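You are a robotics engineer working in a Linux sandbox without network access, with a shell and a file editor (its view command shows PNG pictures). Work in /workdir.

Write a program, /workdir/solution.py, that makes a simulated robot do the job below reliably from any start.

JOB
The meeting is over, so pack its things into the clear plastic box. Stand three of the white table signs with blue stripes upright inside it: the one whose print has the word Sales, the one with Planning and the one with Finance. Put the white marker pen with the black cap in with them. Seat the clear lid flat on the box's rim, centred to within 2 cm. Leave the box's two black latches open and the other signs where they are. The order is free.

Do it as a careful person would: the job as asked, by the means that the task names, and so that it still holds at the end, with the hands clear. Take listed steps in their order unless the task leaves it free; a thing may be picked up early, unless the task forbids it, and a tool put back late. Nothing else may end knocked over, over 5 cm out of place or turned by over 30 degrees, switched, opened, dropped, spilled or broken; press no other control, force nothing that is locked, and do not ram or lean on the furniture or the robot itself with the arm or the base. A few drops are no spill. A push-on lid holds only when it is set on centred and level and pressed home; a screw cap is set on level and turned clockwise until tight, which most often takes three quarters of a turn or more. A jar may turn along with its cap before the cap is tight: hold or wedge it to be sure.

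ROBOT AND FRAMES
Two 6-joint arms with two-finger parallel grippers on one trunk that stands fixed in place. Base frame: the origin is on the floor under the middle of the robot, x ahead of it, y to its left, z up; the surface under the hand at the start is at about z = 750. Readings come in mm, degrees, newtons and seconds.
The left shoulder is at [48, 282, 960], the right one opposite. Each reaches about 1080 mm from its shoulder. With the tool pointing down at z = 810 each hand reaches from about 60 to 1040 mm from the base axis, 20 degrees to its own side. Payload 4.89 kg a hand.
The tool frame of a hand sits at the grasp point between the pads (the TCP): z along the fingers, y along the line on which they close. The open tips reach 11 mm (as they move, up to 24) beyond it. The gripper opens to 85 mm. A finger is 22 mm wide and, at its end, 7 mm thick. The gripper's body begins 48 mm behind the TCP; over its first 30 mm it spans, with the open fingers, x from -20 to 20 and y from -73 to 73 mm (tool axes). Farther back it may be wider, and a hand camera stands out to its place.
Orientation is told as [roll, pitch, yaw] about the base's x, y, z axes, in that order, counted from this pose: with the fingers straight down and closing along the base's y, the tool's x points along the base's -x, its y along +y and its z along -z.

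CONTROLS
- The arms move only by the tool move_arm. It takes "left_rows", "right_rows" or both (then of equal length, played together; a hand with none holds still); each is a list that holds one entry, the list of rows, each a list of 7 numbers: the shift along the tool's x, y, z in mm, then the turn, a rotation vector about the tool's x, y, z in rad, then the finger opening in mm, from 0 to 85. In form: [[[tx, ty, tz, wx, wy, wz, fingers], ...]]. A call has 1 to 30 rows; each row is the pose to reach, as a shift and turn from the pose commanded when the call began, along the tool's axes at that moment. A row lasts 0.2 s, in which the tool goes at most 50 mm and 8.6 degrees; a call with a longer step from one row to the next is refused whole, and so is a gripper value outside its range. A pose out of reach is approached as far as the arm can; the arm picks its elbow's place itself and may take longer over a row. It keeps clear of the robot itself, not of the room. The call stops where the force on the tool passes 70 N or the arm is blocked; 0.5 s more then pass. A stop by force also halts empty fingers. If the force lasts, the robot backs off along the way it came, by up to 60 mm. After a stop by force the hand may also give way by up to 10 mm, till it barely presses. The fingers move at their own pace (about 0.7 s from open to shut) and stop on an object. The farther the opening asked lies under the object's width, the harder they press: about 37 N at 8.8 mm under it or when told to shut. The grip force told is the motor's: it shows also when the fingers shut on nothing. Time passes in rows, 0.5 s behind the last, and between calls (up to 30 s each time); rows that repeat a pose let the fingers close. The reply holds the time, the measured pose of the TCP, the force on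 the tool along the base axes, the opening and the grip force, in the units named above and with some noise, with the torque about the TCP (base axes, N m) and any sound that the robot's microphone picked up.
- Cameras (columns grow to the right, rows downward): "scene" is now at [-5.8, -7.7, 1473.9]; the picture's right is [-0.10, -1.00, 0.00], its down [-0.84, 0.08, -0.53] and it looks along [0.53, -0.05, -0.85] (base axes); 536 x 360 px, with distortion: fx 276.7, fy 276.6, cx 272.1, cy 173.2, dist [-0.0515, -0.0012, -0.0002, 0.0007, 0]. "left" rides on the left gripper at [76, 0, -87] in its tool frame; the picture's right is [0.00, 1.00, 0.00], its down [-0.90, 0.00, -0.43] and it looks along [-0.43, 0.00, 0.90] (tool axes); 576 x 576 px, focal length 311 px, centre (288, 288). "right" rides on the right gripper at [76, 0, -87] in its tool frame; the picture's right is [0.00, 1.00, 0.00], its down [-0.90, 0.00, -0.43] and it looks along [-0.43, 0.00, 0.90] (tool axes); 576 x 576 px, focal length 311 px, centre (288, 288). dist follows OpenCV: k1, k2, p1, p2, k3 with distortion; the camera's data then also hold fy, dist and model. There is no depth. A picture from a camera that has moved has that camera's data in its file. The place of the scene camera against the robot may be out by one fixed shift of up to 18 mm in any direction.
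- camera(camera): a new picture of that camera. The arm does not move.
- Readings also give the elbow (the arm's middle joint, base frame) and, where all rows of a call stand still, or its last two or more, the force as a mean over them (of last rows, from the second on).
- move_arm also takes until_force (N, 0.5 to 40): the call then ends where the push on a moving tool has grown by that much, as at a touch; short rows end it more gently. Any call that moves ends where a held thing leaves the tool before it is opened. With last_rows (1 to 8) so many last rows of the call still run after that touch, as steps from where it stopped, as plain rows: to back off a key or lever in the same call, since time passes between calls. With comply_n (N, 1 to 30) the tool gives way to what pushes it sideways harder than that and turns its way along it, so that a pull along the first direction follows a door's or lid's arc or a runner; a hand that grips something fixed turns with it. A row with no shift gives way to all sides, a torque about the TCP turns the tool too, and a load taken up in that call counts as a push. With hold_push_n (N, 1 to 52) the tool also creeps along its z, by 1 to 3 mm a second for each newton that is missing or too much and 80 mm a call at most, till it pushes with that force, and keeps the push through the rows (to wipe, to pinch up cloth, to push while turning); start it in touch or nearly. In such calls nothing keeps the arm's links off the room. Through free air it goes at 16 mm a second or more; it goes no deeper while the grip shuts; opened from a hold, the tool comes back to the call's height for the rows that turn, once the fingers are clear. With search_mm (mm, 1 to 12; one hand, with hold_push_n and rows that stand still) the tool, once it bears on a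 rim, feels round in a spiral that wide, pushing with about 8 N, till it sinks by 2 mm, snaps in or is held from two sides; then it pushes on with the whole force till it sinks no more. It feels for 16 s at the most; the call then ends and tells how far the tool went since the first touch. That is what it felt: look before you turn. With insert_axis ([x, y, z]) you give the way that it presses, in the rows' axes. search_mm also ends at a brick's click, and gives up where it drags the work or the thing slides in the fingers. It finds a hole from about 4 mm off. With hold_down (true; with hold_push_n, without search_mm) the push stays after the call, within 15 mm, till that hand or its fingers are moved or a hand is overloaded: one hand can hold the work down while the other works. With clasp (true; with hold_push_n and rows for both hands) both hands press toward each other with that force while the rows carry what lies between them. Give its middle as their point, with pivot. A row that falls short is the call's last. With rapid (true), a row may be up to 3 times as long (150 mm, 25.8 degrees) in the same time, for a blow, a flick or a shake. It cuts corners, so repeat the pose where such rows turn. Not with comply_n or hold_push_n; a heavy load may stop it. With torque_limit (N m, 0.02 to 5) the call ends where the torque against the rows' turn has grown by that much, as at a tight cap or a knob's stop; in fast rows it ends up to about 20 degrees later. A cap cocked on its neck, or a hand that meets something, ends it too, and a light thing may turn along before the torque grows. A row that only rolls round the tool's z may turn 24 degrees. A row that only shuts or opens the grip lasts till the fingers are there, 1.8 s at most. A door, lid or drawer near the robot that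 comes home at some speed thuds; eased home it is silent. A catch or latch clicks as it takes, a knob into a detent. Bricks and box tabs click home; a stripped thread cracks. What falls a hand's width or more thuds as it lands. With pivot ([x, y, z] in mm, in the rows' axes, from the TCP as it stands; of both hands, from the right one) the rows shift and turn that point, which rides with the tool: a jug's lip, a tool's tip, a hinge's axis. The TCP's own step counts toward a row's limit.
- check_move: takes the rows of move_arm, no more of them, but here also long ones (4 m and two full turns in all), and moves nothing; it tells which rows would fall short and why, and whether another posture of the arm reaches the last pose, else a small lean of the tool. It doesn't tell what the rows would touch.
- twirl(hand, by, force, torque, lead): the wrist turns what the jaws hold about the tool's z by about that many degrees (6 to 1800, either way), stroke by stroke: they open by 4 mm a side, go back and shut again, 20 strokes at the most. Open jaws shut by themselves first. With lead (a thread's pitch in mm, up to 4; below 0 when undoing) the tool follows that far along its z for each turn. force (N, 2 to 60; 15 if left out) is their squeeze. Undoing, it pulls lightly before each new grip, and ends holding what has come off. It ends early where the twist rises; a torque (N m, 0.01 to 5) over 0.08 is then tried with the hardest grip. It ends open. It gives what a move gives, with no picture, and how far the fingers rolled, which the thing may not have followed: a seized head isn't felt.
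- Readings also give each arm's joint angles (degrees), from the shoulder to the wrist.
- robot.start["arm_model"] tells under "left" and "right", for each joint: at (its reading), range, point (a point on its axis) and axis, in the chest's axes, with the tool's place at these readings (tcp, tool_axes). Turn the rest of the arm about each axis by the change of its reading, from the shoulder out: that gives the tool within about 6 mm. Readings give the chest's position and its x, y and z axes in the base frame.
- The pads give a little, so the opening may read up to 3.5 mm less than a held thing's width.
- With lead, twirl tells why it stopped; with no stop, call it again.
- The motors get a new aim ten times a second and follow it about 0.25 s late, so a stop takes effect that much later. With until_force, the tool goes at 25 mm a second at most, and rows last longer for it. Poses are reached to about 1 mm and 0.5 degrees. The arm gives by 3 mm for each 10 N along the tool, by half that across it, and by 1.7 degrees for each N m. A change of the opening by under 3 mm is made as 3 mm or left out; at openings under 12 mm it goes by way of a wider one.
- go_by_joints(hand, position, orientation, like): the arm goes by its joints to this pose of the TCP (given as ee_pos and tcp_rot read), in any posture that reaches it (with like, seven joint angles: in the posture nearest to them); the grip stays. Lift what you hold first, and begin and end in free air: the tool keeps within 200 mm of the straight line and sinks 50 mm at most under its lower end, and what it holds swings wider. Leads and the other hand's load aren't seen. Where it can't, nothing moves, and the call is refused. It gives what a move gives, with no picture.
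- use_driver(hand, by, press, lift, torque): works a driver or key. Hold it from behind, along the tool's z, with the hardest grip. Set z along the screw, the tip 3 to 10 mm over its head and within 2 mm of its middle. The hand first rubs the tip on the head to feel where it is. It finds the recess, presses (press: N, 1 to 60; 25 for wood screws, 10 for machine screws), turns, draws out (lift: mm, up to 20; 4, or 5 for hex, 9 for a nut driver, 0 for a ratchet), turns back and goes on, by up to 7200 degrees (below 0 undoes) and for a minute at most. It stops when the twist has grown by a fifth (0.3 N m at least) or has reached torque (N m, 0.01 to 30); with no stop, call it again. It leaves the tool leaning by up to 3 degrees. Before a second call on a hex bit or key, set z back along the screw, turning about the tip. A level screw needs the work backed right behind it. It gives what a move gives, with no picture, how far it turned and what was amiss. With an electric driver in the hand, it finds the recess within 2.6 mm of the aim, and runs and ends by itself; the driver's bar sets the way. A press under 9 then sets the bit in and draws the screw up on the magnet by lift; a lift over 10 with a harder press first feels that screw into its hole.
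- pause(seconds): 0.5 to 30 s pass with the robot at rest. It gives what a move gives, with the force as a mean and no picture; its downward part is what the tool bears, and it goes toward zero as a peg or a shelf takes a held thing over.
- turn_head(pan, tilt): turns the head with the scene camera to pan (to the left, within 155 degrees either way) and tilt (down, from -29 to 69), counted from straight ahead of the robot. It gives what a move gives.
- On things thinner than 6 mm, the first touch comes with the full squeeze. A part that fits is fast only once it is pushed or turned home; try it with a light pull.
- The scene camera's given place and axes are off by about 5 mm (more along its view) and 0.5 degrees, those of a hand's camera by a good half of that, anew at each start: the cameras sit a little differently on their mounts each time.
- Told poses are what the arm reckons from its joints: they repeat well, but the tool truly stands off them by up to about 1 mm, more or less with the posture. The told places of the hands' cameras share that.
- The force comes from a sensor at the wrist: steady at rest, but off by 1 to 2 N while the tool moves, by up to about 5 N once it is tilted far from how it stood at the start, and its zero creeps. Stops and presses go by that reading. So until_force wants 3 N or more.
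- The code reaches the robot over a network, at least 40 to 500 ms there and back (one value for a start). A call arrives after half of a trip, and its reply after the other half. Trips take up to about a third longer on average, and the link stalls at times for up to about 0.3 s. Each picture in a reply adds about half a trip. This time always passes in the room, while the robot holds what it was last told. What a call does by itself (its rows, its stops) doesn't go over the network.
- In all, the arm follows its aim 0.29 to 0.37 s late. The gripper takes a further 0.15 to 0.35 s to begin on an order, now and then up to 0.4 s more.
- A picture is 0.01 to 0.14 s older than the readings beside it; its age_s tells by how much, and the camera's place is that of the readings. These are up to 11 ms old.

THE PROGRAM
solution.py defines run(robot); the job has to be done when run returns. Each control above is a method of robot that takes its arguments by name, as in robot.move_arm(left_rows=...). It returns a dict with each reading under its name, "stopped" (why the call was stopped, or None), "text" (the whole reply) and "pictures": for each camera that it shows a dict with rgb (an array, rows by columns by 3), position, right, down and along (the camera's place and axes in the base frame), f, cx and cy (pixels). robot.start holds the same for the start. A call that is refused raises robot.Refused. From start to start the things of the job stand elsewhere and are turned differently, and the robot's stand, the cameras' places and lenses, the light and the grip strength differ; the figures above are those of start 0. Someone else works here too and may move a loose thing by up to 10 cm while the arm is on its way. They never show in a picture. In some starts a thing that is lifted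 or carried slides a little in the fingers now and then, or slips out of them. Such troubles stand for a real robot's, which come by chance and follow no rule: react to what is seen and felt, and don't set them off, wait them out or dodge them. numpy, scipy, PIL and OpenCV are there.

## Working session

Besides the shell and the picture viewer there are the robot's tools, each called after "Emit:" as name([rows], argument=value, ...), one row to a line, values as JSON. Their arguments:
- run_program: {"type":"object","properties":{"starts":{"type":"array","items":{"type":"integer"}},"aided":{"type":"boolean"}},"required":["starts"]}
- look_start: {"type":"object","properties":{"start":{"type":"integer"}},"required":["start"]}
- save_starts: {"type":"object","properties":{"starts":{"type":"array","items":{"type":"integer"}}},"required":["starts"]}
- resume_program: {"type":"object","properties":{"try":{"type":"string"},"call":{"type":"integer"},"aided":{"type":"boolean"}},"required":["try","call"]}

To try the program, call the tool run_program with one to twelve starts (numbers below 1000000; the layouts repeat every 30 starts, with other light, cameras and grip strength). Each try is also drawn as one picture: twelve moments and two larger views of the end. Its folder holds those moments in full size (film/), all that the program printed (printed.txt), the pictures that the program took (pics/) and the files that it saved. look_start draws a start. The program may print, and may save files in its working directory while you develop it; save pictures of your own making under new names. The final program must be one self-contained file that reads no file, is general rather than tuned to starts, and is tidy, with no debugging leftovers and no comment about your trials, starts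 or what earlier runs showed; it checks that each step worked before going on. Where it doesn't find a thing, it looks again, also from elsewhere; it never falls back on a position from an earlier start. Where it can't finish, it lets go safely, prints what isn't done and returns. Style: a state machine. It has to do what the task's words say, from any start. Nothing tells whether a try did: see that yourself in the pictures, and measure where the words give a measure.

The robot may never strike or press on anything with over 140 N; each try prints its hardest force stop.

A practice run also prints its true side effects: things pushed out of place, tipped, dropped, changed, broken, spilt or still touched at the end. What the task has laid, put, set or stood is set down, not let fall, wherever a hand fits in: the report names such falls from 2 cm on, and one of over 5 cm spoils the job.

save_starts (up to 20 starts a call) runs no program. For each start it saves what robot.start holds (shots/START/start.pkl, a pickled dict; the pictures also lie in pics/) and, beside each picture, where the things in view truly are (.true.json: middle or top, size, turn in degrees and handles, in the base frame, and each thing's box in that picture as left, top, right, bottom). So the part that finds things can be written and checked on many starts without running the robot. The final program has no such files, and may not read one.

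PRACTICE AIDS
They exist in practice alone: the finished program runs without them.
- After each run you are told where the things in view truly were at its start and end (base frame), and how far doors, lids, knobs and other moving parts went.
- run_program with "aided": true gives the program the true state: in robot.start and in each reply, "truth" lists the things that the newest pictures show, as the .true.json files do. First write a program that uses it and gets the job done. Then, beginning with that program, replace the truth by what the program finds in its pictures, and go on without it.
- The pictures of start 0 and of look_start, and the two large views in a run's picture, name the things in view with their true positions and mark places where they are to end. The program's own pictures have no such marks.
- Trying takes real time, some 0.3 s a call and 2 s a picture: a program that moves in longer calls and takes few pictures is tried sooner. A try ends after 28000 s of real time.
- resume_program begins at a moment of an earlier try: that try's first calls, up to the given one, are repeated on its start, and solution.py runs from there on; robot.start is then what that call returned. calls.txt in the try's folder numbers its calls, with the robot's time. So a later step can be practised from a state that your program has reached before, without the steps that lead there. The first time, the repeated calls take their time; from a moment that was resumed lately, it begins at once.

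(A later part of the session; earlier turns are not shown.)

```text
truly, at the end (base frame, mm): table sign middle [514.0, 89.0, 808.0], turned -177.0 degrees; storage box top [553.0, 91.0, 754.0], turned 2.0 degrees; table sign middle [441.0, -571.0, 804.0], turned -180.0 degrees; table sign middle [640.0, 331.0, 804.0], turned 0.0 degrees; marker pen middle [439.0, 401.0, 760.0], turned 0.0 degrees; clear box lid middle [468.0, -295.0, 758.0], turned 8.0 degrees; rim of the clear storage box top [553.0, 91.0, 881.0], turned 2.0 degrees; table sign middle [650.0, 600.0, 804.0], turned -76.0 degrees; black marker pen cap middle [439.0, 348.0, 759.0], turned 0.0 degrees; earbud case lid middle [796.0, -561.0, 937.0], turned to -0.0 degrees (shut 0.0, open 100.0)
truly, parts that move: earbud case lid turns from 0 (shut) to 100 (open) degrees: -0 at the start, -0 to -0 on the way, -0 at the end; canister flap turns from 0 (shut) to 130 (open) degrees: -0 at the start, -0 to -0 on the way, -0 at the end; left latch of the clear box turns from 0 (shut) to 158 (open) degrees: 158 at the start, 158 to 158 on the way, 158 at the end; right latch of the clear box turns from 0 (shut) to 158 (open) degrees: 158 at the start, 158 to 158 on the way, 158 at the end; right cable flap turns from 0 (shut) to 100 (open) degrees: -0 at the start, -0 to -0 on the way, -0 at the end
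Setback in TAKE: the pen slipped out of the fingers
Setback in CARRY: sight() takes 3 positional arguments but 4 were given
Setback in CARRY: the pen slipped out of the fingers
Setback in CARRY: sight() takes 3 positional arguments but 4 were given
Setback in CARRY: sight() takes 3 positional arguments but 4 were given
Setback in SET_DOWN: the pen slipped out of the fingers
Setback in CARRY: sight() takes 3 positional arguments but 4 were given
Setback in CARRY: sight() takes 3 positional arguments but 4 were given
Setback in CARRY: sight() takes 3 positional arguments but 4 were given
Setback in CARRY: sight() takes 3 positional arguments but 4 were given
Setback in CARRY: sight() takes 3 positional arguments but 4 were given
Setback in CARRY: the Planning slipped out of the fingers
Setback in CARRY: sight() takes 3 positional arguments but 4 were given
Setback in CARRY: sight() takes 3 positional arguments but 4 were given
Setback in CARRY: sight() takes 3 positional arguments but 4 were given
Setback in CARRY: sight() takes 3 positional arguments but 4 were given
Setback in CARRY: sight() takes 3 positional arguments but 4 were given
Setback in CARRY: sight() takes 3 positional arguments but 4 were given
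Setback in SET_DOWN: the Finance slipped out of the fingers
Setback in CARRY: sight() takes 3 positional arguments but 4 were given
Setback in CARRY: sight() takes 3 positional arguments but 4 were given
Setback in CARRY: sight() takes 3 positional arguments but 4 were given
Setback in CARRY: sight() takes 3 positional arguments but 4 were given
Setback in CARRY: sight() takes 3 positional arguments but 4 were given
Setback in CARRY: sight() takes 3 positional arguments but 4 were given
Setback in CARRY: sight() takes 3 positional arguments but 4 were given
Setback in CARRY: sight() takes 3 positional arguments but 4 were given
Setback in CARRY: the right arm did not reach its pose
Setback in CARRY: sight() takes 3 positional arguments but 4 were given
Setback in CARRY: sight() takes 3 positional arguments but 4 were given
Setback in CARRY: sight() takes 3 positional arguments but 4 were given
Not done: the Sales sign is not standing in the box; the Planning sign is not standing in the box; the Finance sign is not standing in the box; the pen is not in the box; the lid is not seated on the box.

start 81: the program ran to its end; ended at 2474 s after 1202 calls; force stops 0; side effects: marker black was dropped, not set down; table sign was let fall 4 cm into its place; marker pen was let fall 8 cm into its place; picture: runs/040_start81/film.png
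truly, at the start (base frame, mm): table sign middle [806.0, -266.0, 804.0], turned 89.0 degrees; storage box top [549.0, 214.0, 754.0], turned -91.0 degrees; table sign middle [581.0, -584.0, 804.0], turned -124.0 degrees; table sign middle [334.0, 64.0, 804.0], turned 77.0 degrees; marker pen middle [508.0, 480.0, 759.0], turned -90.0 degrees; clear box lid middle [453.0, -279.0, 758.0], turned 8.0 degrees; rim of the clear storage box top [549.0, 214.0, 881.0], turned -91.0 degrees; clear storage box middle [549.0, 214.0, 822.0], turned -91.0 degrees; left latch of the clear box middle [553.0, 422.0, 860.0], turned to 158.0 degrees (shut 0.0, open 158.0); right latch of the clear box middle [545.0, 6.0, 860.0], turned to 158.0 degrees (shut 0.0, open 158.0); black marker pen cap middle [561.0, 480.0, 760.0], turned -90.0 degrees
truly, at the end (base frame, mm): table sign middle [557.0, 176.0, 808.0], turned -94.0 degrees; storage box top [558.0, 211.0, 754.0], turned -94.0 degrees; table sign middle [589.0, -585.0, 804.0], turned 0.0 degrees; table sign middle [333.0, 28.0, 804.0], turned 90.0 degrees; marker pen middle [490.0, 507.0, 760.0], turned -29.0 degrees; clear box lid middle [465.0, -322.0, 758.0], turned 9.0 degrees; rim of the clear storage box top [558.0, 211.0, 881.0], turned -94.0 degrees; left latch of the clear box middle [572.0, 418.0, 860.0], turned to 157.8 degrees (shut 0.0, open 158.0); black marker pen cap middle [463.0, 461.0, 760.0], turned -29.0 degrees; table sign middle [650.0, 650.0, 804.0], turned -76.0 degrees
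truly, parts that move: left latch of the clear box turns from 0 (shut) to 158 (open) degrees: 158 at the start, 157.8 to 158 on the way, 157.8 at the end; right latch of the clear box turns from 0 (shut) to 158 (open) degrees: 158 at the start, 158 to 158 on the way, 158 at the end; earbud case lid turns from 0 (shut) to 100 (open) degrees: -0 at the start, -0 to -0 on the way, -0 at the end; canister flap turns from 0 (shut) to 130 (open) degrees: -0 at the start, -0 to -0 on the way, -0 at the end; right cable flap turns from 0 (shut) to 100 (open) degrees: -0 at the start, -0 to -0 on the way, -0 at the end; right pedestal top drawer slides from 0 (shut) to 360 (open) mm: 0 at the start, 0 to 0 on the way, 0 at the end; drawer key turns from 0 (shut) to 90 (open) degrees: 90 at the start, 90 to 90 on the way, 90 at the end; power bank button slides from 0 (shut) to 1 (open) mm: -0 at the start, -0 to -0 on the way, -0 at the end
Setback in TAKE: the pen slipped out of the fingers
Setback in CARRY: sight() takes 3 positional arguments but 4 were given
Setback in CARRY: sight() takes 3 positional arguments but 4 were given
Setback in CARRY: sight() takes 3 positional arguments but 4 were given
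Setback in CARRY: sight() takes 3 positional arguments but 4 were given
Setback in SET_DOWN: the pen slipped out of the fingers
Setback in APPROACH: the fingers met something before they were round the Sales
Setback in TAKE: the Planning slipped out of the fingers
Setback in CARRY: sight() takes 3 positional arguments but 4 were given
Setback in CARRY: sight() takes 3 positional arguments but 4 were given
Setback in CARRY: sight() takes 3 positional arguments but 4 were given
Setback in CARRY: sight() takes 3 positional arguments but 4 were given
Setback in CARRY: sight() takes 3 positional arguments but 4 were given
Setback in CARRY: sight() takes 3 positional arguments but 4 were given
Setback in CARRY: sight() takes 3 positional arguments but 4 were given
Setback in CARRY: sight() takes 3 positional arguments but 4 were given
Setback in CARRY: sight() takes 3 positional arguments but 4 were given
Setback in CARRY: the Sales slipped out of the fingers
Setback in CARRY: sight() takes 3 positional arguments but 4 were given
Setback in CARRY: sight() takes 3 positional arguments but 4 were given
Setback in CARRY: sight() takes 3 positional arguments but 4 were given
Setback in SET_DOWN: the pen met something above its place
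Setback in CARRY: sight() takes 3 positional arguments but 4 were given
Setback in CARRY: sight() takes 3 positional arguments but 4 were given
Setback in TAKE: the Planning slipped out of the fingers
Setback in CARRY: sight() takes 3 positional arguments but 4 were given
Setback in CARRY: sight() takes 3 positional arguments but 4 were given
Setback in CARRY: sight() takes 3 positional arguments but 4 were given
Setback in CARRY: sight() takes 3 positional arguments but 4 were given
Setback in SET_DOWN: the Finance slipped out of the fingers
Setback in CARRY: sight() takes 3 positional arguments but 4 were given
Not done: the Sales sign is not standing in the box; the Planning sign is not standing in the box; the Finance sign is not standing in the box; the pen is not in the box; the lid is not seated on the box.

start 82: the program ran to its end; ended at 2274 s after 1182 calls; force stops 0; side effects: sign tipped; picture: runs/040_start82/film.png
truly, at the start (base frame, mm): table sign middle [741.0, -247.0, 804.0], turned -101.0 degrees; storage box top [652.0, 120.0, 754.0], turned -99.0 degrees; table sign middle [474.0, -672.0, 804.0], turned -1.0 degrees; table sign middle [429.0, 181.0, 804.0], turned 92.0 degrees; marker pen middle [508.0, 480.0, 759.0], turned -90.0 degrees; clear box lid middle [461.0, -405.0, 758.0], turned 8.0 degrees; rim of the clear storage box top [652.0, 120.0, 881.0], turned -99.0 degrees; right latch of the clear box middle [620.0, -86.0, 860.0], turned to 158.0 degrees (shut 0.0, open 158.0); left latch of the clear box middle [684.0, 326.0, 860.0], turned to 158.0 degrees (shut 0.0, open 158.0); clear storage box middle [652.0, 120.0, 822.0], turned -99.0 degrees
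truly, at the end (base frame, mm): table sign middle [386.0, -97.0, 804.0], turned -90.0 degrees; storage box top [654.0, 119.0, 754.0], turned -99.0 degrees; table sign middle [638.0, -638.0, 804.0], turned 0.0 degrees; table sign middle [461.0, 237.0, 764.0], turned 86.0 degrees; marker pen middle [463.0, 498.0, 760.0], turned -83.0 degrees; clear box lid middle [461.0, -405.0, 758.0], turned 8.0 degrees; rim of the clear storage box top [654.0, 119.0, 881.0], turned -99.0 degrees; black marker pen cap middle [516.0, 505.0, 759.0], turned -83.0 degrees; table sign middle [650.0, 650.0, 804.0], turned -76.0 degrees
truly, parts that move: right latch of the clear box turns from 0 (shut) to 158 (open) degrees: 158 at the start, 158 to 158 on the way, 158 at the end; left latch of the clear box turns from 0 (shut) to 158 (open) degrees: 158 at the start, 158 to 158 on the way, 158 at the end; earbud case lid turns from 0 (shut) to 100 (open) degrees: -0 at the start, -0 to -0 on the way, -0 at the end; canister flap turns from 0 (shut) to 130 (open) degrees: -0 at the start, -0 to -0 on the way, -0 at the end; right cable flap turns from 0 (shut) to 100 (open) degrees: -0 at the start, -0 to -0 on the way, -0 at the end; right pedestal top drawer slides from 0 (shut) to 360 (open) mm: 0 at the start, 0 to 0 on the way, 0 at the end; drawer key turns from 0 (shut) to 90 (open) degrees: 90 at the start, 90 to 90 on the way, 90 at the end
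Setback in CARRY: sight() takes 3 positional arguments but 4 were given
Setback in SET_DOWN: the pen slipped out of the fingers
Setback in CARRY: sight() takes 3 positional arguments but 4 were given
Setback in CARRY: sight() takes 3 positional arguments but 4 were given
Setback in SET_DOWN: the pen slipped out of the fingers
Setback in CARRY: sight() takes 3 positional arguments but 4 were given
Setback in CARRY: sight() takes 3 positional arguments but 4 were given
Setback in CARRY: sight() takes 3 positional arguments but 4 were given
Setback in CARRY: sight() takes 3 positional arguments but 4 were given
Setback in CARRY: sight() takes 3 positional arguments but 4 were given
Setback in CARRY: sight() takes 3 positional arguments but 4 were given
Setback in CARRY: sight() takes 3 positional arguments but 4 were given
Setback in CARRY: sight() takes 3 positional arguments but 4 were given
Setback in CARRY: sight() takes 3 positional arguments but 4 were given
Setback in CARRY: sight() takes 3 positional arguments but 4 were given
Setback in CARRY: sight() takes 3 positional arguments but 4 were given
Setback in CARRY: sight() takes 3 positional arguments but 4 were given
Setback in CARRY: sight() takes 3 positional arguments but 4 were given
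Setback in CARRY: sight() takes 3 positional arguments but 4 were given
Setback in CARRY: sight() takes 3 positional arguments but 4 were given
Setback in CARRY: sight() takes 3 positional arguments but 4 were given
Setback in CARRY: sight() takes 3 positional arguments but 4 were given
Setback in CARRY: sight() takes 3 positional arguments but 4 were given
Setback in CARRY: sight() takes 3 positional arguments but 4 were given
Setback in CARRY: the pen slipped out of the fingers
Setback in TAKE: the pen slipped out of the fingers
Setback in TAKE: the pen slipped out of the fingers
Setback in CARRY: sight() takes 3 positional arguments but 4 were given
Setback in CARRY: sight() takes 3 positional arguments but 4 were given
Setback in TAKE: the Finance slipped out of the fingers
Setback in TAKE: the Finance slipped out of the fingers
Not done: the Sales sign is not standing in the box; the Planning sign is not standing in the box; the Finance sign is not standing in the box; the pen is not in the box; the lid is not seated on the box.
```

```bash
cd /workdir && cat dev/trace.py && tail -60 runs/040_start79/log.txt | cut -c1-260
```

```text
# ======== development trace (not part of the final program)
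import sys,time,builtins,traceback,pickle
def log(*a):
    with open('log.txt','a') as f: builtins.print(*a,file=f)
def print(*a): log('PRINT',*a); builtins.print(*a)
def fr(F): return '(%.0f %.0f %.0f h%.0f l%.1f)'%(*F[:3,3],heading(F),lean(F))
class Spy:
    def __init__(s,robot):
        s.r=robot; s.start=robot.start; s.Refused=robot.Refused; s.n=0; s.truth=robot.start.get('truth',[]); s.t=0; s.prev={}
    def __getattr__(s,name):
        def f(**kw):
            r=getattr(s.r,name)(**kw); s.n+=1; s.t=r.get('time_s') or s.t
            if 'truth' in r: s.truth=r['truth']
            ex={k:r[k] for k in r if k not in s.start and 'joints allow' not in k and 'mean force' not in k and k!='taken' and k!='stops so far' and 'stopped in' not in k}
            if name=='check_move':
                if 'every row is in reach' not in r['text']: log('      CHECK',r['text'][:200].replace('\n',' '))
            elif r['stopped'] or ex:
                h='left' if 'left_rows' in kw else 'right'
                log('      #%d'%s.n,name,np.round(r[h+'_ee_pos'],1).tolist(),'w',r[h+'_gripper_width'],'F',r[h+'_ft_force'],(r['stopped'] or '')[:70],ex or '')
            return r
        return f
NAMES={'sign':'table sign','pen':'marker pen','lid':'clear box lid','box':'clear storage box'}
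def versus(job,th):
    c=[t for t in job.link.robot.truth if t['name']==NAMES.get(th.kind)]
    if not c: return ''
    m=th.middle if th.kind!='pen' else apply(th.frame,[-9,0,9.5])
    t=min(c,key=lambda t:np.linalg.norm(t['centre']-m))
    yaw=t['yaw']+(90 if th.kind=='pen' else 0)
    return 'err %s yaw%+.1f truetilt %s'%(np.round(m-t['centre'],1).tolist(),wrap(heading(th.frame)-yaw,180),t['tilt'])
def traced(name):
    inner=getattr(Job,name)
    def f(self):
        t0=time.process_time(); sp=self.link.robot; n0=sp.n
        try: out=inner(self)
        except Setback: log('#%d-%d t%.0f'%(n0,sp.n,sp.t),name.upper(),self.subject and self.subject.name,'-> setback'); raise
        except Exception: log(traceback.format_exc()); raise
        th=self.subject; more=''
        if name=='survey': more=' '.join('%s%s'%(t.name or '?',fr(t.frame)) for t in self.things if not t.lost and t.kind not in('stand','shelf'))+' lens '+str([a.lens_steps.round(2).tolist() for a in self.arms])
        elif name in('inspect','search'): more='%s %s doubt=%d lost=%d done=%d %s'%(th.name,fr(th.frame),th.doubted,th.lost,self.done(th),versus(self,th))
        elif name=='plan': p=self.transfer; more='%s %s'%(th.name,p and (p.arm.name,p.grasp.round().tolist(),'foot' if p.grip.by_foot else '','box' if self.into_box else 'DESK',fr(p.goal),len(p.exit)))
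        elif name=='choose': return out
        log('#%d-%d t%.0f cpu%.1f'%(n0,sp.n,sp.t,time.process_time()-t0),name.upper(),more,'' if out is State.CHOOSE else '->'+out.name)
        return out
    setattr(Job,name,f)
for _s in State:
    if _s is not State.DONE: traced(_s.name.lower())
_sight=Job.sight
SIGHTS=[]
def sight(self,thing,view):
    r=_sight(self,thing,view); o=r or thing
    SIGHTS.append(dict(n=self.link.robot.n,width=view.arm.width,index=self.things.index(thing),things=[(t.kind,t.frame,t.name,t.lost) for t in self.things],truth=self.link.robot.truth,result=r and r.frame,state=sys._getframe(1).f_code.co_name))
    log('    sight #%d'%self.link.robot.n,thing.name,'ok' if r else 'NO','str %.2f share %.2f'%(strength([view],o),view.shares(o).mean()),'moved %.1f'%displacement(o,thing),('leg %.2f %s'%(view.legibility(o),np.round(list(word_scores(view,o).values()),2)) if thing.kind=='sign' else ''),fr(o.frame) if displacement(o,thing)>5 else '')
    return r
Job.sight=sight
_red=Job.rediscover
REDS=[]
def rediscover(self,thing,views,region):
    if thing.tries: REDS.append(dict(n=self.link.robot.n,views=[(v.arm.name,v.told,v.n) for v in views],region=region,index=self.things.index(thing),things=[(t.kind,t.frame,t.name,t.lost) for t in self.things],truth=self.link.robot.truth))
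    _red(self,thing,views,region)
Job.rediscover=rediscover
_picture=Arm.picture
def picture(self):
    p=dict(_picture(self)); p['n']=self.link.robot.n; return p
Arm.picture=picture
_vinit=View.__init__
def vinit(self,picture,arm,with_hand=False):
    _vinit(self,picture,arm,with_hand); self.n=picture.get('n')
View.__init__=vinit
_hook=Job.hook_lid
def hook(self):
    _hook(self); log('    hooked at',(self.arm.pose-self.transfer.setting).round(1).tolist())
Job.hook_lid=hook
_play=Arm.play
def play(self,poses,**o):
    try: return _play(self,poses,**o)
    except Setback as e:
        if 'reach' in str(e): log('   SHORT',poses[-1].round(),self.pose.round(),self.link.last[self.name+'_joint angles'],self.link.last['text'][:300].replace('\n',' '))
        raise
Arm.play=play
HOOK=[]
def run(robot):
    job=Job(Spy(robot))
    for h in HOOK: h(job)
    try: job.run()
    except Exception: log(traceback.format_exc()); builtins.print('CRASH',traceback.format_exc()[-600:])
    pickle.dump({a.name:(a.mount,a.lens_steps,a.lens_error) for a in job.arms},open('lens.pkl','wb'))
    pickle.dump(SIGHTS,open('sights.pkl','wb')); pickle.dump(REDS,open('reds.pkl','wb'))
   SHORT [288. 393. 765.   0.  -0. -90.] [288. 393. 846.   0.  -0. -90.] [-29.1, -33.3, 0.0, 158.7, 125.5, 89.8, -118.9] time_s: 1137.5 left_ee_pos: [288.3, 392.7, 846.0] left_tcp_rot: [0.2, -0.1, -89.8] left_ft_force: [-0.2, 0.3, -0.2] left_mean force: [0.15,
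#599-603 t1138 RECOVER Finance -> setback
PRINT Setback in RECOVER: the left arm did not reach its pose
      #606 move_arm [288.1, 392.7, 845.9] w 4.1 F [0.2, 0.1, -0.2]  {'left hand out of reach, approached as far as the arm can': "row 9 (row 9: the arm would meet the robot's body; short by 6.0 mm and 0.0 degrees)"}
   SHORT [288. 393. 765.   0.  -0. -90.] [288. 393. 846.   0.  -0. -90.] [-29.1, -33.4, 0.0, 158.8, 125.5, 89.8, -118.9] time_s: 1143.1 left_ee_pos: [288.1, 392.7, 845.9] left_tcp_rot: [0.2, -0.1, -89.8] left_ft_force: [0.1, -0.2, -0.4] left_mean force: [0.28,
#603-607 t1143 RECOVER Finance -> setback
PRINT Setback in RECOVER: the left arm did not reach its pose
      #610 move_arm [288.4, 392.3, 846.2] w 4.1 F [0.4, 0.1, -0.2]  {'left hand out of reach, approached as far as the arm can': "row 9 (row 9: the arm would meet the robot's body; short by 6.0 mm and 0.0 degrees)"}
   SHORT [288. 393. 765.   0.  -0. -90.] [288. 392. 846.   0.  -0. -90.] [-28.9, -33.3, 0.0, 158.7, 125.5, 89.8, -118.8] time_s: 1148.6 left_ee_pos: [288.4, 392.3, 846.2] left_tcp_rot: [0.2, -0.1, -89.8] left_ft_force: [0.1, 0.4, -0.2] left_mean force: [0.16, 
#607-611 t1149 RECOVER Finance -> setback
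PRINT Setback in RECOVER: the left arm did not reach its pose
      #614 move_arm [288.3, 392.7, 846.0] w 4.1 F [-0.1, 0.2, -0.2]  {'left hand out of reach, approached as far as the arm can': "row 9 (row 9: the arm would meet the robot's body; short by 5.0 mm and 0.0 degrees)"}
   SHORT [288. 392. 765.   0.  -0. -90.] [288. 393. 846.   0.  -0. -90.] [-29.1, -33.4, 0.0, 158.8, 125.4, 89.8, -118.9] time_s: 1154.2 left_ee_pos: [288.3, 392.7, 845.9] left_tcp_rot: [0.2, -0.1, -89.8] left_ft_force: [-0.1, 0.3, -0.7] left_mean force: [0.05,
#611-615 t1154 RECOVER Finance -> setback
PRINT Setback in RECOVER: the left arm did not reach its pose
      #618 move_arm [288.0, 392.3, 846.2] w 4.1 F [0.2, -0.1, -0.3]  {'left hand out of reach, approached as far as the arm can': "row 9 (row 9: the arm would meet the robot's body; short by 6.0 mm and 0.0 degrees)"}
   SHORT [288. 393. 765.   0.  -0. -90.] [288. 392. 846.   0.  -0. -90.] [-29.0, -33.4, 0.0, 158.7, 125.4, 89.8, -118.8] time_s: 1159.8 left_ee_pos: [288.0, 392.3, 846.2] left_tcp_rot: [0.2, -0.1, -89.8] left_ft_force: [0.2, -0.4, 0.0] left_mean force: [0.22, 
#615-619 t1160 RECOVER Finance -> setback
PRINT Setback in RECOVER: the left arm did not reach its pose
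      #622 move_arm [288.4, 392.6, 846.1] w 4.1 F [0.2, -0.1, -0.7]  {'left hand out of reach, approached as far as the arm can': "row 9 (row 9: the arm would meet the robot's body; short by 5.0 mm and 0.0 degrees)"}
   SHORT [288. 392. 765.   0.  -0. -90.] [288. 393. 846.   0.  -0. -90.] [-29.0, -33.3, 0.0, 158.7, 125.5, 89.8, -118.9] time_s: 1165.4 left_ee_pos: [288.4, 392.6, 846.0] left_tcp_rot: [0.2, -0.1, -89.8] left_ft_force: [-0.1, 0.0, -0.5] left_mean force: [-0.01
#619-623 t1165 RECOVER Finance -> setback
PRINT Setback in RECOVER: the left arm did not reach its pose
      #626 move_arm [288.1, 392.6, 846.5] w 4.1 F [0.3, 0.1, -0.4]  {'left hand out of reach, approached as far as the arm can': "row 9 (row 9: the arm would meet the robot's body; short by 6.0 mm and 0.0 degrees)"}
   SHORT [288. 393. 765.   0.  -0. -90.] [288. 393. 846.   0.  -0. -90.] [-29.1, -33.5, 0.0, 158.7, 125.3, 89.8, -118.9] time_s: 1171.0 left_ee_pos: [288.0, 392.6, 846.5] left_tcp_rot: [0.2, -0.1, -89.8] left_ft_force: [0.1, 0.1, -0.6] left_mean force: [0.17, 
#623-627 t1171 RECOVER Finance -> setback
PRINT Setback in RECOVER: the left arm did not reach its pose
      #630 move_arm [288.2, 392.3, 845.7] w 4.1 F [0.1, 0.4, -0.5]  {'left hand out of reach, approached as far as the arm can': "row 9 (row 9: the arm would meet the robot's body; short by 5.0 mm and 0.0 degrees)"}
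   SHORT [288. 393. 765.   0.  -0. -90.] [288. 392. 846.   0.  -0. -90.] [-29.0, -33.3, 0.0, 158.8, 125.6, 89.8, -118.8] time_s: 1176.5 left_ee_pos: [288.2, 392.3, 845.7] left_tcp_rot: [0.2, -0.1, -89.8] left_ft_force: [0.2, 0.4, -0.3] left_mean force: [0.21, 
#627-631 t1176 RECOVER Finance -> setback
PRINT Setback in RECOVER: the left arm did not reach its pose
      #634 move_arm [288.2, 392.5, 846.7] w 4.1 F [0.1, 0.1, -0.1]  {'left hand out of reach, approached as far as the arm can': "row 9 (row 9: the arm would meet the robot's body; short by 6.0 mm and 0.0 degrees)"}
   SHORT [288. 392. 765.   0.  -0. -90.] [288. 392. 846.   0.  -0. -90.] [-29.0, -33.4, 0.0, 158.7, 125.4, 89.8, -118.8] time_s: 1182.0 left_ee_pos: [288.2, 392.4, 846.4] left_tcp_rot: [0.2, -0.1, -89.8] left_ft_force: [0.0, 0.2, -0.2] left_mean force: [0.16, 
#631-635 t1182 RECOVER Finance -> setback
PRINT Setback in RECOVER: the left arm did not reach its pose
      #638 move_arm [288.6, 392.3, 846.2] w 4.1 F [-0.3, -0.2, -0.5]  {'left hand out of reach, approached as far as the arm can': "row 9 (row 9: the arm would meet the robot's body; short by 6.0 mm and 0.0 degrees)"}
   SHORT [288. 392. 765.   0.  -0. -90.] [288. 392. 846.   0.  -0. -90.] [-28.9, -33.3, 0.0, 158.7, 125.5, 89.8, -118.7] time_s: 1187.8 left_ee_pos: [288.5, 392.2, 846.2] left_tcp_rot: [0.2, -0.1, -89.8] left_ft_force: [-0.1, 0.0, -0.2] left_mean force: [0.01,
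#635-639 t1188 RECOVER Finance -> setback
PRINT Setback in RECOVER: the left arm did not reach its pose
      #642 move_arm [288.2, 391.9, 846.2] w 4.1 F [0.1, 0.0, -0.1]  {'left hand out of reach, approached as far as the arm can': "row 9 (row 9: the arm would meet the robot's body; short by 6.0 mm and 0.0 degrees)"}
   SHORT [288. 392. 765.   0.  -0. -90.] [288. 392. 846.   0.  -0. -90.] [-28.9, -33.4, 0.0, 158.7, 125.4, 89.8, -118.8] time_s: 1193.3 left_ee_pos: [288.2, 391.9, 846.2] left_tcp_rot: [0.2, -0.1, -89.8] left_ft_force: [0.0, -0.2, -0.3] left_mean force: [-0.02
#639-643 t1193 RECOVER Finance -> setback
PRINT Setback in RECOVER: the left arm did not reach its pose
      #646 move_arm [288.3, 391.8, 846.5] w 4.1 F [0.0, 0.0, -0.3]  {'left hand out of reach, approached as far as the arm can': "row 9 (row 9: the arm would meet the robot's body; short by 6.0 mm and 0.0 degrees)"}
   SHORT [288. 392. 765.   0.  -0. -90.] [288. 392. 846.   0.  -0. -90.] [-28.8, -33.4, 0.0, 158.7, 125.4, 89.8, -118.6] time_s: 1198.9 left_ee_pos: [288.2, 391.8, 846.5] left_tcp_rot: [0.2, -0.1, -89.8] left_ft_force: [0.1, -0.3, -0.3] left_mean force: [0.11,
#643-647 t1199 RECOVER Finance -> setback
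PRINT Setback in RECOVER: the left arm did not reach its pose
      #650 move_arm [287.9, 392.1, 845.7] w 4.1 F [0.0, 0.0, -0.7]  {'left hand out of reach, approached as far as the arm can': "row 9 (row 9: the arm would meet the robot's body; short by 5.0 mm and 0.0 degrees)"}
   SHORT [288. 392. 765.   0.  -0. -90.] [288. 392. 846.   0.  -0. -90.] [-28.9, -33.5, 0.0, 158.8, 125.4, 89.8, -118.8] time_s: 1204.5 left_ee_pos: [287.9, 392.1, 845.7] left_tcp_rot: [0.2, -0.1, -89.8] left_ft_force: [0.2, -0.2, -0.5] left_mean force: [0.04,
#647-651 t1204 RECOVER Finance -> setback
PRINT Setback in RECOVER: the left arm did not reach its pose
      #654 move_arm [288.2, 391.9, 846.0] w 4.1 F [0.4, -0.1, 0.0]  {'left hand out of reach, approached as far as the arm can': "row 9 (row 9: the arm would meet the robot's body; short by 6.0 mm and 0.0 degrees)"}
   SHORT [288. 392. 765.   0.  -0. -90.] [288. 392. 846.   0.  -0. -90.] [-28.8, -33.4, 0.0, 158.7, 125.4, 89.8, -118.7] time_s: 1210.0 left_ee_pos: [288.2, 391.8, 846.1] left_tcp_rot: [0.2, -0.1, -89.8] left_ft_force: [0.3, -0.2, -0.3] left_mean force: [0.31,
#651-655 t1210 RECOVER Finance -> setback
PRINT Setback in RECOVER: the left arm did not reach its pose
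      #656 move_arm [288.2, 391.8, 846.1] w 4.1 F [0.1, -0.2, -0.2]  {'left hand out of reach, approached as far as the arm can': "row 1 (row 1: the arm would meet the robot's body; short by 4.0 mm and 0.0 degrees)"}
   SHORT [288. 392. 765.   0.  -0. -90.] [288. 392. 846.   0.  -0. -90.] [-28.8, -33.4, 0.0, 158.7, 125.4, 89.8, -118.7] time_s: 1212.5 left_ee_pos: [288.2, 391.8, 846.1] left_tcp_rot: [0.2, -0.1, -89.8] left_ft_force: [0.2, -0.2, -0.3] left_mean force: [0.31,
#655-657 t1212 FINISH Finance -> setback
PRINT Setback in FINISH: the left arm did not reach its pose
PRINT Not done: the Sales sign is not standing in the box; the Planning sign is not standing in the box; the Finance sign is not standing in the box; the pen is not in the box; the lid is not seated on the box.
```

```bash
cd /workdir && cat src/p2_arm.py
```

```text
# ---------------------------------------------------------------- arms

TOOL_LENGTH, WRIST_LINK, WRIST_OFFSET, UPPER_ARM, FOREARM = 242.0, 100.0, 134.0, 425.0, 392.0
UPPER_OFFSET, LINK_RADIUS, WRIST_LIMIT = 138.0, 56.0, 168.0
OPEN = 85.0
ROWS_PER_CALL = 30


class Setback(Exception):
    """A step did not go as it should."""


def tip_reach(opening):
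    """How far the fingertips stand beyond the grasp point."""
    return float(np.sqrt(57.15 ** 2 - (opening / 2 - 4.9) ** 2) - 32.7)


def finger_balls(opening):
    half, tip = opening / 2, tip_reach(opening)
    return np.r_[lattice([-7, 0, 7], [-half - 4, half + 4], tip - np.array([4, 12, 20, 28, 36]), 4),
                 lattice([-5, 5], [-half - 8, half + 8], tip - np.array([20, 30]), 6)]


def hand_balls(opening, camera):
    """Balls that fill the gripper behind its pads, in the tool frame."""
    half, tip = opening / 2, tip_reach(opening)
    joint = np.array([half + 18, tip - 46])
    knuckle = np.array([np.interp(opening, [0, 30, 85], [53, 58, 64]),
                        np.interp(opening, [0, 30, 85], [-57, -62, -80])])
    links = np.r_[np.linspace(joint, knuckle, 6), np.linspace(knuckle, [30, -88], 4)[1:]]
    ring = [(27 * np.cos(a), 27 * np.sin(a), -108, 12) for a in np.arange(12) * np.pi / 6]
    return np.r_[[(x, side * y, z, 9) for y, z in links for x in (-9, 9) for side in (-1, 1)],
                 lattice([0], [-22, 0, 22], [-67, -88], 20), ring,
                 lattice([0], [0], np.arange(-135, -230, -22), 41),
                 lattice([-41], [0], [-90, -105], 21),
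                 [(*(camera + [8, 0, -10]), 22), (55, 0, -110, 11)]]


def camera_frame(picture):
    frame = np.eye(4)
    frame[:3] = np.c_[picture["right"], picture["down"], picture["along"], picture["position"]]
    return frame


class Link:
    """The robot, with its newest readings."""

    def __init__(self, robot):
        self.robot = robot
        self.last = dict(robot.start)

    def call(self, control, **arguments):
        try:
            reply = getattr(self.robot, control)(**arguments)
        except self.robot.Refused as refusal:
            raise Setback(f"{control} was refused: {refusal}") from refusal
        self.last.update(reply)
        return reply


class Arm:
    """One arm: what it reads, where its links lie at a pose, and its moves."""

    def __init__(self, link, name):
        self.link, self.name = link, name
        self.side = 1 if name == "left" else -1
        start = link.last
        self.base = np.array(start["arm_model"][name]["point"][0]) + start["chest position"]
        self.park = np.array([400.0, self.side * 560, 1150, 0, 0, 0])
        self.opening = OPEN
        self.aim = self.park
        self.aim = self.pose
        self.mount = inverse(self.frame) @ camera_frame(start["pictures"][name])
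        self.lens_steps, self.lens_error = np.zeros(6), np.eye(4)
        self.load, self.load_width = None, 0.0

    @property
    def pose(self):
        pose = np.r_[self.link.last[self.name + "_ee_pos"], self.link.last[self.name + "_tcp_rot"]]
        pose[5] = self.aim[5] + wrap(pose[5] - self.aim[5])
        return pose

    @property
    def frame(self):
        return frames_of(self.pose)

    @property
    def width(self):
        return float(self.link.last[self.name + "_gripper_width"])

    @property
    def arrived(self):
        error = self.pose - self.aim
        return np.linalg.norm(error[:3]) < 10 and np.linalg.norm(error[3:]) < 5

    @property
    def holding(self):
        return self.load is not None and self.width > 0.4 * self.load_width

    def links(self, frames):
        """For these tool frames: points along the lower and the upper arm, whether in reach, and the last joint."""
        axis = frames[:, :3, 2]
        wrist = frames[:, :3, 3] - TOOL_LENGTH * axis
        out = wrist - self.base
        radius = np.maximum(np.hypot(out[:, 0], out[:, 1]), WRIST_OFFSET + 1)
        swing = np.arctan2(out[:, 1], out[:, 0]) + self.side * np.arcsin(WRIST_OFFSET / radius)
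        ahead = np.c_[np.cos(swing), np.sin(swing), np.zeros(len(swing))]
        across = np.c_[-ahead[:, 1], ahead[:, 0], ahead[:, 2]]
        link = np.cross(axis, across)
        bend = np.linalg.norm(link, axis=1)
        link /= np.maximum(bend, 1e-6)[:, None]
        knee = wrist - WRIST_LINK * link
        far, high = ((knee - self.base) * ahead).sum(1), knee[:, 2] - self.base[2]
        span = np.hypot(far, high)
        slope = np.arctan2(high, far) + np.arccos(np.clip(
            (UPPER_ARM ** 2 + span ** 2 - FOREARM ** 2) / (2 * UPPER_ARM * span), -1, 1))
        elbow = self.base + UPPER_ARM * (np.cos(slope)[:, None] * ahead + np.sin(slope)[:, None] * [0, 0, 1])
        end = knee + self.side * WRIST_OFFSET * across
        tool_x = frames[:, :3, 0]
        twist = np.degrees(np.arctan2((np.cross(link, tool_x) * axis).sum(1), -(link * tool_x).sum(1)))
        reached = ((span < UPPER_ARM + FOREARM - 12) & (span > 150) & (far > 60) & (bend > 0.55)
                   & (np.abs(twist) < WRIST_LIMIT))
        lower = [wrist, wrist - 25 * axis, (wrist + knee) / 2, knee, knee - 25 * link, (knee + end) / 2, end]
        lower += [end + (elbow - end) * part for part in np.linspace(0.14, 1, 7)]
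        shoulder = self.base - self.side * UPPER_OFFSET * across
        upper = [(shoulder + self.base) / 2] + [shoulder + (elbow - self.base) * part for part in np.linspace(0, 1, 8)]
        return np.stack(lower, 1), np.stack(upper, 1), reached, twist

    def parked_body(self):
        """Points that fill the parked hand and arm, each to about the radius of a link."""
        frame = frames_of(self.park)
        lower, upper, _, _ = self.links(frame[None])
        return np.r_[apply(frame, [(0, 0, z) for z in (-25, -70, -130, -190)] + [(55, 0, -95)]), lower[0], upper[0]]

    def unwound(self, poses, start=None):
        """The same poses, their yaws counted so that the way there keeps the last joint in its range."""
        both = np.vstack([self.aim if start is None else start, poses])
        bearings = np.degrees(np.arctan2(both[:, 1] - self.base[1], both[:, 0] - self.base[0]))
        twists = self.links(frames_of(both))[3]
        yaws = both[0, 5] + wrap(bearings - bearings[0]) + twists - twists[0]
        both[:, 5] = yaws + wrap(both[:, 5] - yaws)
        return both[1:].reshape(np.shape(poses))

    def rows(self, poses):
        steps = inverse(frames_of(self.aim)) @ frames_of(poses)
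        rows = np.c_[steps[:, :3, 3], Rotation.from_matrix(steps[:, :3, :3]).as_rotvec(),
                     np.full(len(poses), self.opening)]
        return {self.name + "_rows": [rows.tolist()]}

    def reaches(self, waypoints):
        """Whether the robot itself says that it can go this way, as far as one call can describe it."""
        poses = sample_path([self.aim, *waypoints], 150, 40)[:ROWS_PER_CALL]
        poses = poses[np.logical_and.accumulate(np.abs(poses[:, 5] - self.aim[5]) < 150)]
        return "every row is in reach" in self.link.call("check_move", **self.rows(poses))["text"]

    def play(self, poses, **options):
        """Go through the poses, one a row. Returns why the arm stopped early, if it did."""
        for first in range(0, len(poses), ROWS_PER_CALL):
            part = poses[first:first + ROWS_PER_CALL]
            stopped = self.link.call("move_arm", **self.rows(part), **options)["stopped"]
            nearest = np.linalg.norm(np.c_[part[:, :3] - self.pose[:3], wrap(part[:, 3:] - self.pose[3:])], axis=1)
            self.aim = part[np.argmin(nearest) if stopped else -1].copy()
            if not stopped and not self.arrived:
                self.link.call("pause", seconds=1)
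            short = not stopped and not self.arrived
            if stopped or short:
                self.aim = self.pose
            if self.load is not None and not self.holding:
                raise Setback(f"the {self.load.name} slipped out of the fingers")
            if short:
                raise Setback(f"the {self.name} arm did not reach its pose")
            if stopped:
                return stopped
        return None

    def follow(self, waypoints, step=42.0, turn_step=6.5):
        """Travel along the waypoints, easing in and out in each call."""
        poses = sample_path([self.aim, *waypoints], step / 4, turn_step / 4)
        for part in np.array_split(poses, 1 + len(poses) // (3 * ROWS_PER_CALL)):
            picks, index = [], -1
            while index < len(part) - 1:
                index += min(4, len(picks) + 1, (len(part) - index) // 2)
                picks.append(index)
            stopped = self.play(part[picks])
            if stopped:
                raise Setback(f"the {self.name} arm stopped on its way: {stopped}")

    def feel(self, goal, force=4.0, step=4.0):
        """Creep toward the goal; True if something was touched before it."""
        return bool(self.play(sample_path([self.aim, goal], step, 1.0), until_force=force))

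    def grip(self, opening):
        self.opening = opening
        self.play(np.array([self.aim, self.aim]))

    def picture(self):
        return self.link.call("camera", camera=self.name)["pictures"][self.name]
```

```bash
cd /workdir && grep -n -B8 -A10 "SET_DOWN: the left arm did not" runs/040_start79/log.txt | cut -c1-230; echo ------; grep -n -B12 -A14 "the pen met something" runs/040_start81/log.txt | cut -c1-200; echo; grep -h -A1 "out of reach" runs/040_start75/log.txt runs/040_start80/log.txt | cut -c1-280
```

```text
210-TypeError: sight() takes 3 positional arguments but 4 were given
211-
212-PRINT Setback in CARRY: sight() takes 3 positional arguments but 4 were given
213-#359-361 t666 cpu0.0 RECOVER  ->CARRY
214-#361-364 t671 cpu0.2 CARRY  ->SET_DOWN
215-      #367 move_arm [289.1, 363.6, 839.8] w 4.1 F [0.5, -0.2, -0.3]  {'left hand out of reach, approached as far as the arm can': "row 9 (row 9: the arm would meet the robot's body; short by 4.0 mm and 0.0 degrees)"}
216-   SHORT [ 288.  363. 1027.    0.    0.   90.] [ 288.  363. 1037.   -0.   -0.   90.] [-20.6, -44.8, 0.0, 132.3, 87.8, 90.1, 69.9] time_s: 689.9 left_ee_pos: [287.7, 362.7, 1037.0] left_tcp_rot: [-0.3, -0.2, 90.5] left_ft_force
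217-#364-370 t690 SET_DOWN Finance -> setback
218:PRINT Setback in SET_DOWN: the left arm did not reach its pose
219-#370-372 t691 cpu0.0 RECOVER  
220-    sight #375 box ok str 0.89 share 0.93 moved 0.6  
221-#372-375 t695 cpu0.8 INSPECT box (476 105 750 h87 l0.0) doubt=0 lost=0 done=0 err [-0.9, 0.1, -2.0] yaw+0.5 truetilt 0 
222-    sight #380 lid ok str 0.80 share 0.96 moved 0.7  
223-#375-380 t702 cpu0.9 INSPECT lid (430 -311 750 h8 l0.0) doubt=0 lost=0 done=0 err [0.2, -0.5, 0.0] yaw+0.2 truetilt 0 
224-    sight #385 pen ok str 0.79 share 1.00 moved 0.5  
225-#380-385 t708 cpu0.7 INSPECT pen (438 452 750 h-1 l0.0) doubt=0 lost=0 done=0 err [0.9, -0.1, 0.5] yaw-0.6 truetilt 90 
226-    sight #388 Finance ok str 0.56 share 1.00 moved 1.2 leg 0.69 [0.7  0.64 0.95] 
227-#385-388 t714 cpu0.9 INSPECT Finance (288 393 750 h90 l0.0) doubt=0 lost=0 done=0 err [-1.4, -0.0, -0.5] yaw+0.3 truetilt 0 
228-    sight #393 Sales ok str 0.72 share 1.00 moved 0.6 leg 0.67 [0.95 0.7  0.65] 
--
346-TypeError: sight() takes 3 positional arguments but 4 were given
347-
348-PRINT Setback in CARRY: sight() takes 3 positional arguments but 4 were given
349-#581-583 t1092 cpu0.0 RECOVER  ->CARRY
350-#583-586 t1097 cpu0.1 CARRY  ->SET_DOWN
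351-      #589 move_arm [289.0, 392.0, 844.5] w 4.1 F [0.6, 0.5, 0.5]  {'left hand out of reach, approached as far as the arm can': "row 9 (row 9: the arm would meet the robot's body; short by 4.0 mm and 0.0 degrees)"}
352-   SHORT [288. 393. 830.   0.   0. -90.] [289. 392. 844.  -0.  -0. -90.] [-28.8, -32.3, 0.0, 158.6, 126.0, 89.8, -119.2] time_s: 1110.9 left_ee_pos: [289.0, 392.0, 844.5] left_tcp_rot: [-0.2, -0.3, -90.4] left_ft_force: [0.4, 
353-#586-590 t1111 SET_DOWN Finance -> setback
354:PRINT Setback in SET_DOWN: the left arm did not reach its pose
355-      #594 move_arm [288.4, 392.9, 846.4] w 4.1 F [0.3, -0.3, 0.0]  {'left hand out of reach, approached as far as the arm can': "row 17 (row 17: the arm would meet the robot's body; short by 7.0 mm and 0.0 degrees)"}
356-   SHORT [288. 393. 765.   0.   0. -90.] [288. 393. 846.   0.  -0. -90.] [-29.1, -33.4, 0.0, 158.7, 125.5, 89.8, -118.9] time_s: 1126.3 left_ee_pos: [288.4, 392.9, 846.4] left_tcp_rot: [0.2, -0.1, -89.8] left_ft_force: [0.3, 0
357-#590-595 t1126 RECOVER Finance -> setback
358-PRINT Setback in RECOVER: the left arm did not reach its pose
359-      #598 move_arm [288.5, 393.0, 846.1] w 4.1 F [0.2, 0.0, -0.2]  {'left hand out of reach, approached as far as the arm can': "row 9 (row 9: the arm would meet the robot's body; short by 6.0 mm and 0.0 degrees)"}
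360-   SHORT [288. 393. 765.   0.  -0. -90.] [288. 393. 846.   0.  -0. -90.] [-29.1, -33.3, 0.0, 158.7, 125.5, 89.8, -119.0] time_s: 1132.0 left_ee_pos: [288.4, 393.0, 846.1] left_tcp_rot: [0.2, -0.1, -89.8] left_ft_force: [0.1, 0
361-#595-599 t1132 RECOVER Finance -> setback
362-PRINT Setback in RECOVER: the left arm did not reach its pose
363-      #602 move_arm [288.3, 392.7, 846.1] w 4.1 F [0.2, 0.1, -0.4]  {'left hand out of reach, approached as far as the arm can': "row 9 (row 9: the arm would meet the robot's body; short by 6.0 mm and 0.0 degrees)"}
364-   SHORT [288. 393. 765.   0.  -0. -90.] [288. 393. 846.   0.  -0. -90.] [-29.1, -33.3, 0.0, 158.7, 125.5, 89.8, -118.9] time_s: 1137.5 left_ee_pos: [288.3, 392.7, 846.0] left_tcp_rot: [0.2, -0.1, -89.8] left_ft_force: [-0.2, 
------
501-  File "solution.py", line 1945, in f
502-    try: out=inner(self)
503-             ~~~~~^^^^^^
504-  File "solution.py", line 1828, in carry
505-    seen = self.sight(self.box, view, 0.7)
506-TypeError: sight() takes 3 positional arguments but 4 were given
507-
508-PRINT Setback in CARRY: sight() takes 3 positional arguments but 4 were given
509-#876-878 t1810 cpu0.0 RECOVER  ->CARRY
510-#878-881 t1816 cpu0.5 CARRY  ->SET_DOWN
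511-      #882 move_arm [517.1, 517.2, 855.1] w 18.8 F [-0.4, -0.9, -0.2] stopped in row 28 (left hand): the force on the tool changed by as muc 
512-#881-882 t1822 SET_DOWN pen -> setback
513:PRINT Setback in SET_DOWN: the pen met something above its place
514-      #885 move_arm [517.6, 516.2, 854.8] w 18.8 F [-0.9, -1.1, -0.2] stopped in row 29 (left hand): the force on the tool changed by as muc 
515-      #886 move_arm [517.6, 516.2, 854.9] w 34.5 F [-1.1, -1.1, -0.3]  {'heard': 'thud'}
516-#882-887 t1836 cpu0.0 RECOVER  
517-#887-899 t1855 cpu2.4 SEARCH pen (483 496 750 h-149 l0.0) doubt=1 lost=0 done=0 err [-0.2, -1.8, -0.5] yaw-0.7 truetilt 90 
518-    sight #902 box ok str 0.87 share 0.93 moved 0.0  
519-#899-902 t1860 cpu0.7 INSPECT box (558 209 750 h86 l0.0) doubt=0 lost=0 done=0 err [-0.3, -1.9, -2.0] yaw+0.2 truetilt 0 
520-    sight #907 lid ok str 0.83 share 0.97 moved 0.5  
521-#902-907 t1869 cpu0.9 INSPECT lid (465 -322 750 h9 l0.0) doubt=0 lost=0 done=0 err [0.1, -0.4, 0.0] yaw-0.1 truetilt 0 
522-    sight #912 pen ok str 0.81 share 1.00 moved 1.9  
523-#907-912 t1876 cpu1.0 INSPECT pen (484 496 750 h-148 l0.0) doubt=0 lost=0 done=0 err [1.1, -0.9, -0.5] yaw+0.3 truetilt 90 
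524-    sight #915 Sales ok str 0.61 share 1.00 moved 0.6 leg 0.70 [0.95 0.71 0.64] 
525-#912-915 t1882 cpu0.8 INSPECT Sales (340 498 750 h88 l0.0) doubt=0 lost=0 done=0 err [-1.4, -1.0, -0.5] yaw-0.3 truetilt 0 
526-    sight #918 Finance ok str 0.73 share 1.00 moved 0.5 leg 0.70 [0.67 0.64 0.96] 
527-#915-918 t1887 cpu0.9 INSPECT Finance (337 17 750 h91 l0.0) doubt=0 lost=0 done=0 err [-0.5, -1.8, -0.5] yaw-0.4 truetilt 0 
```

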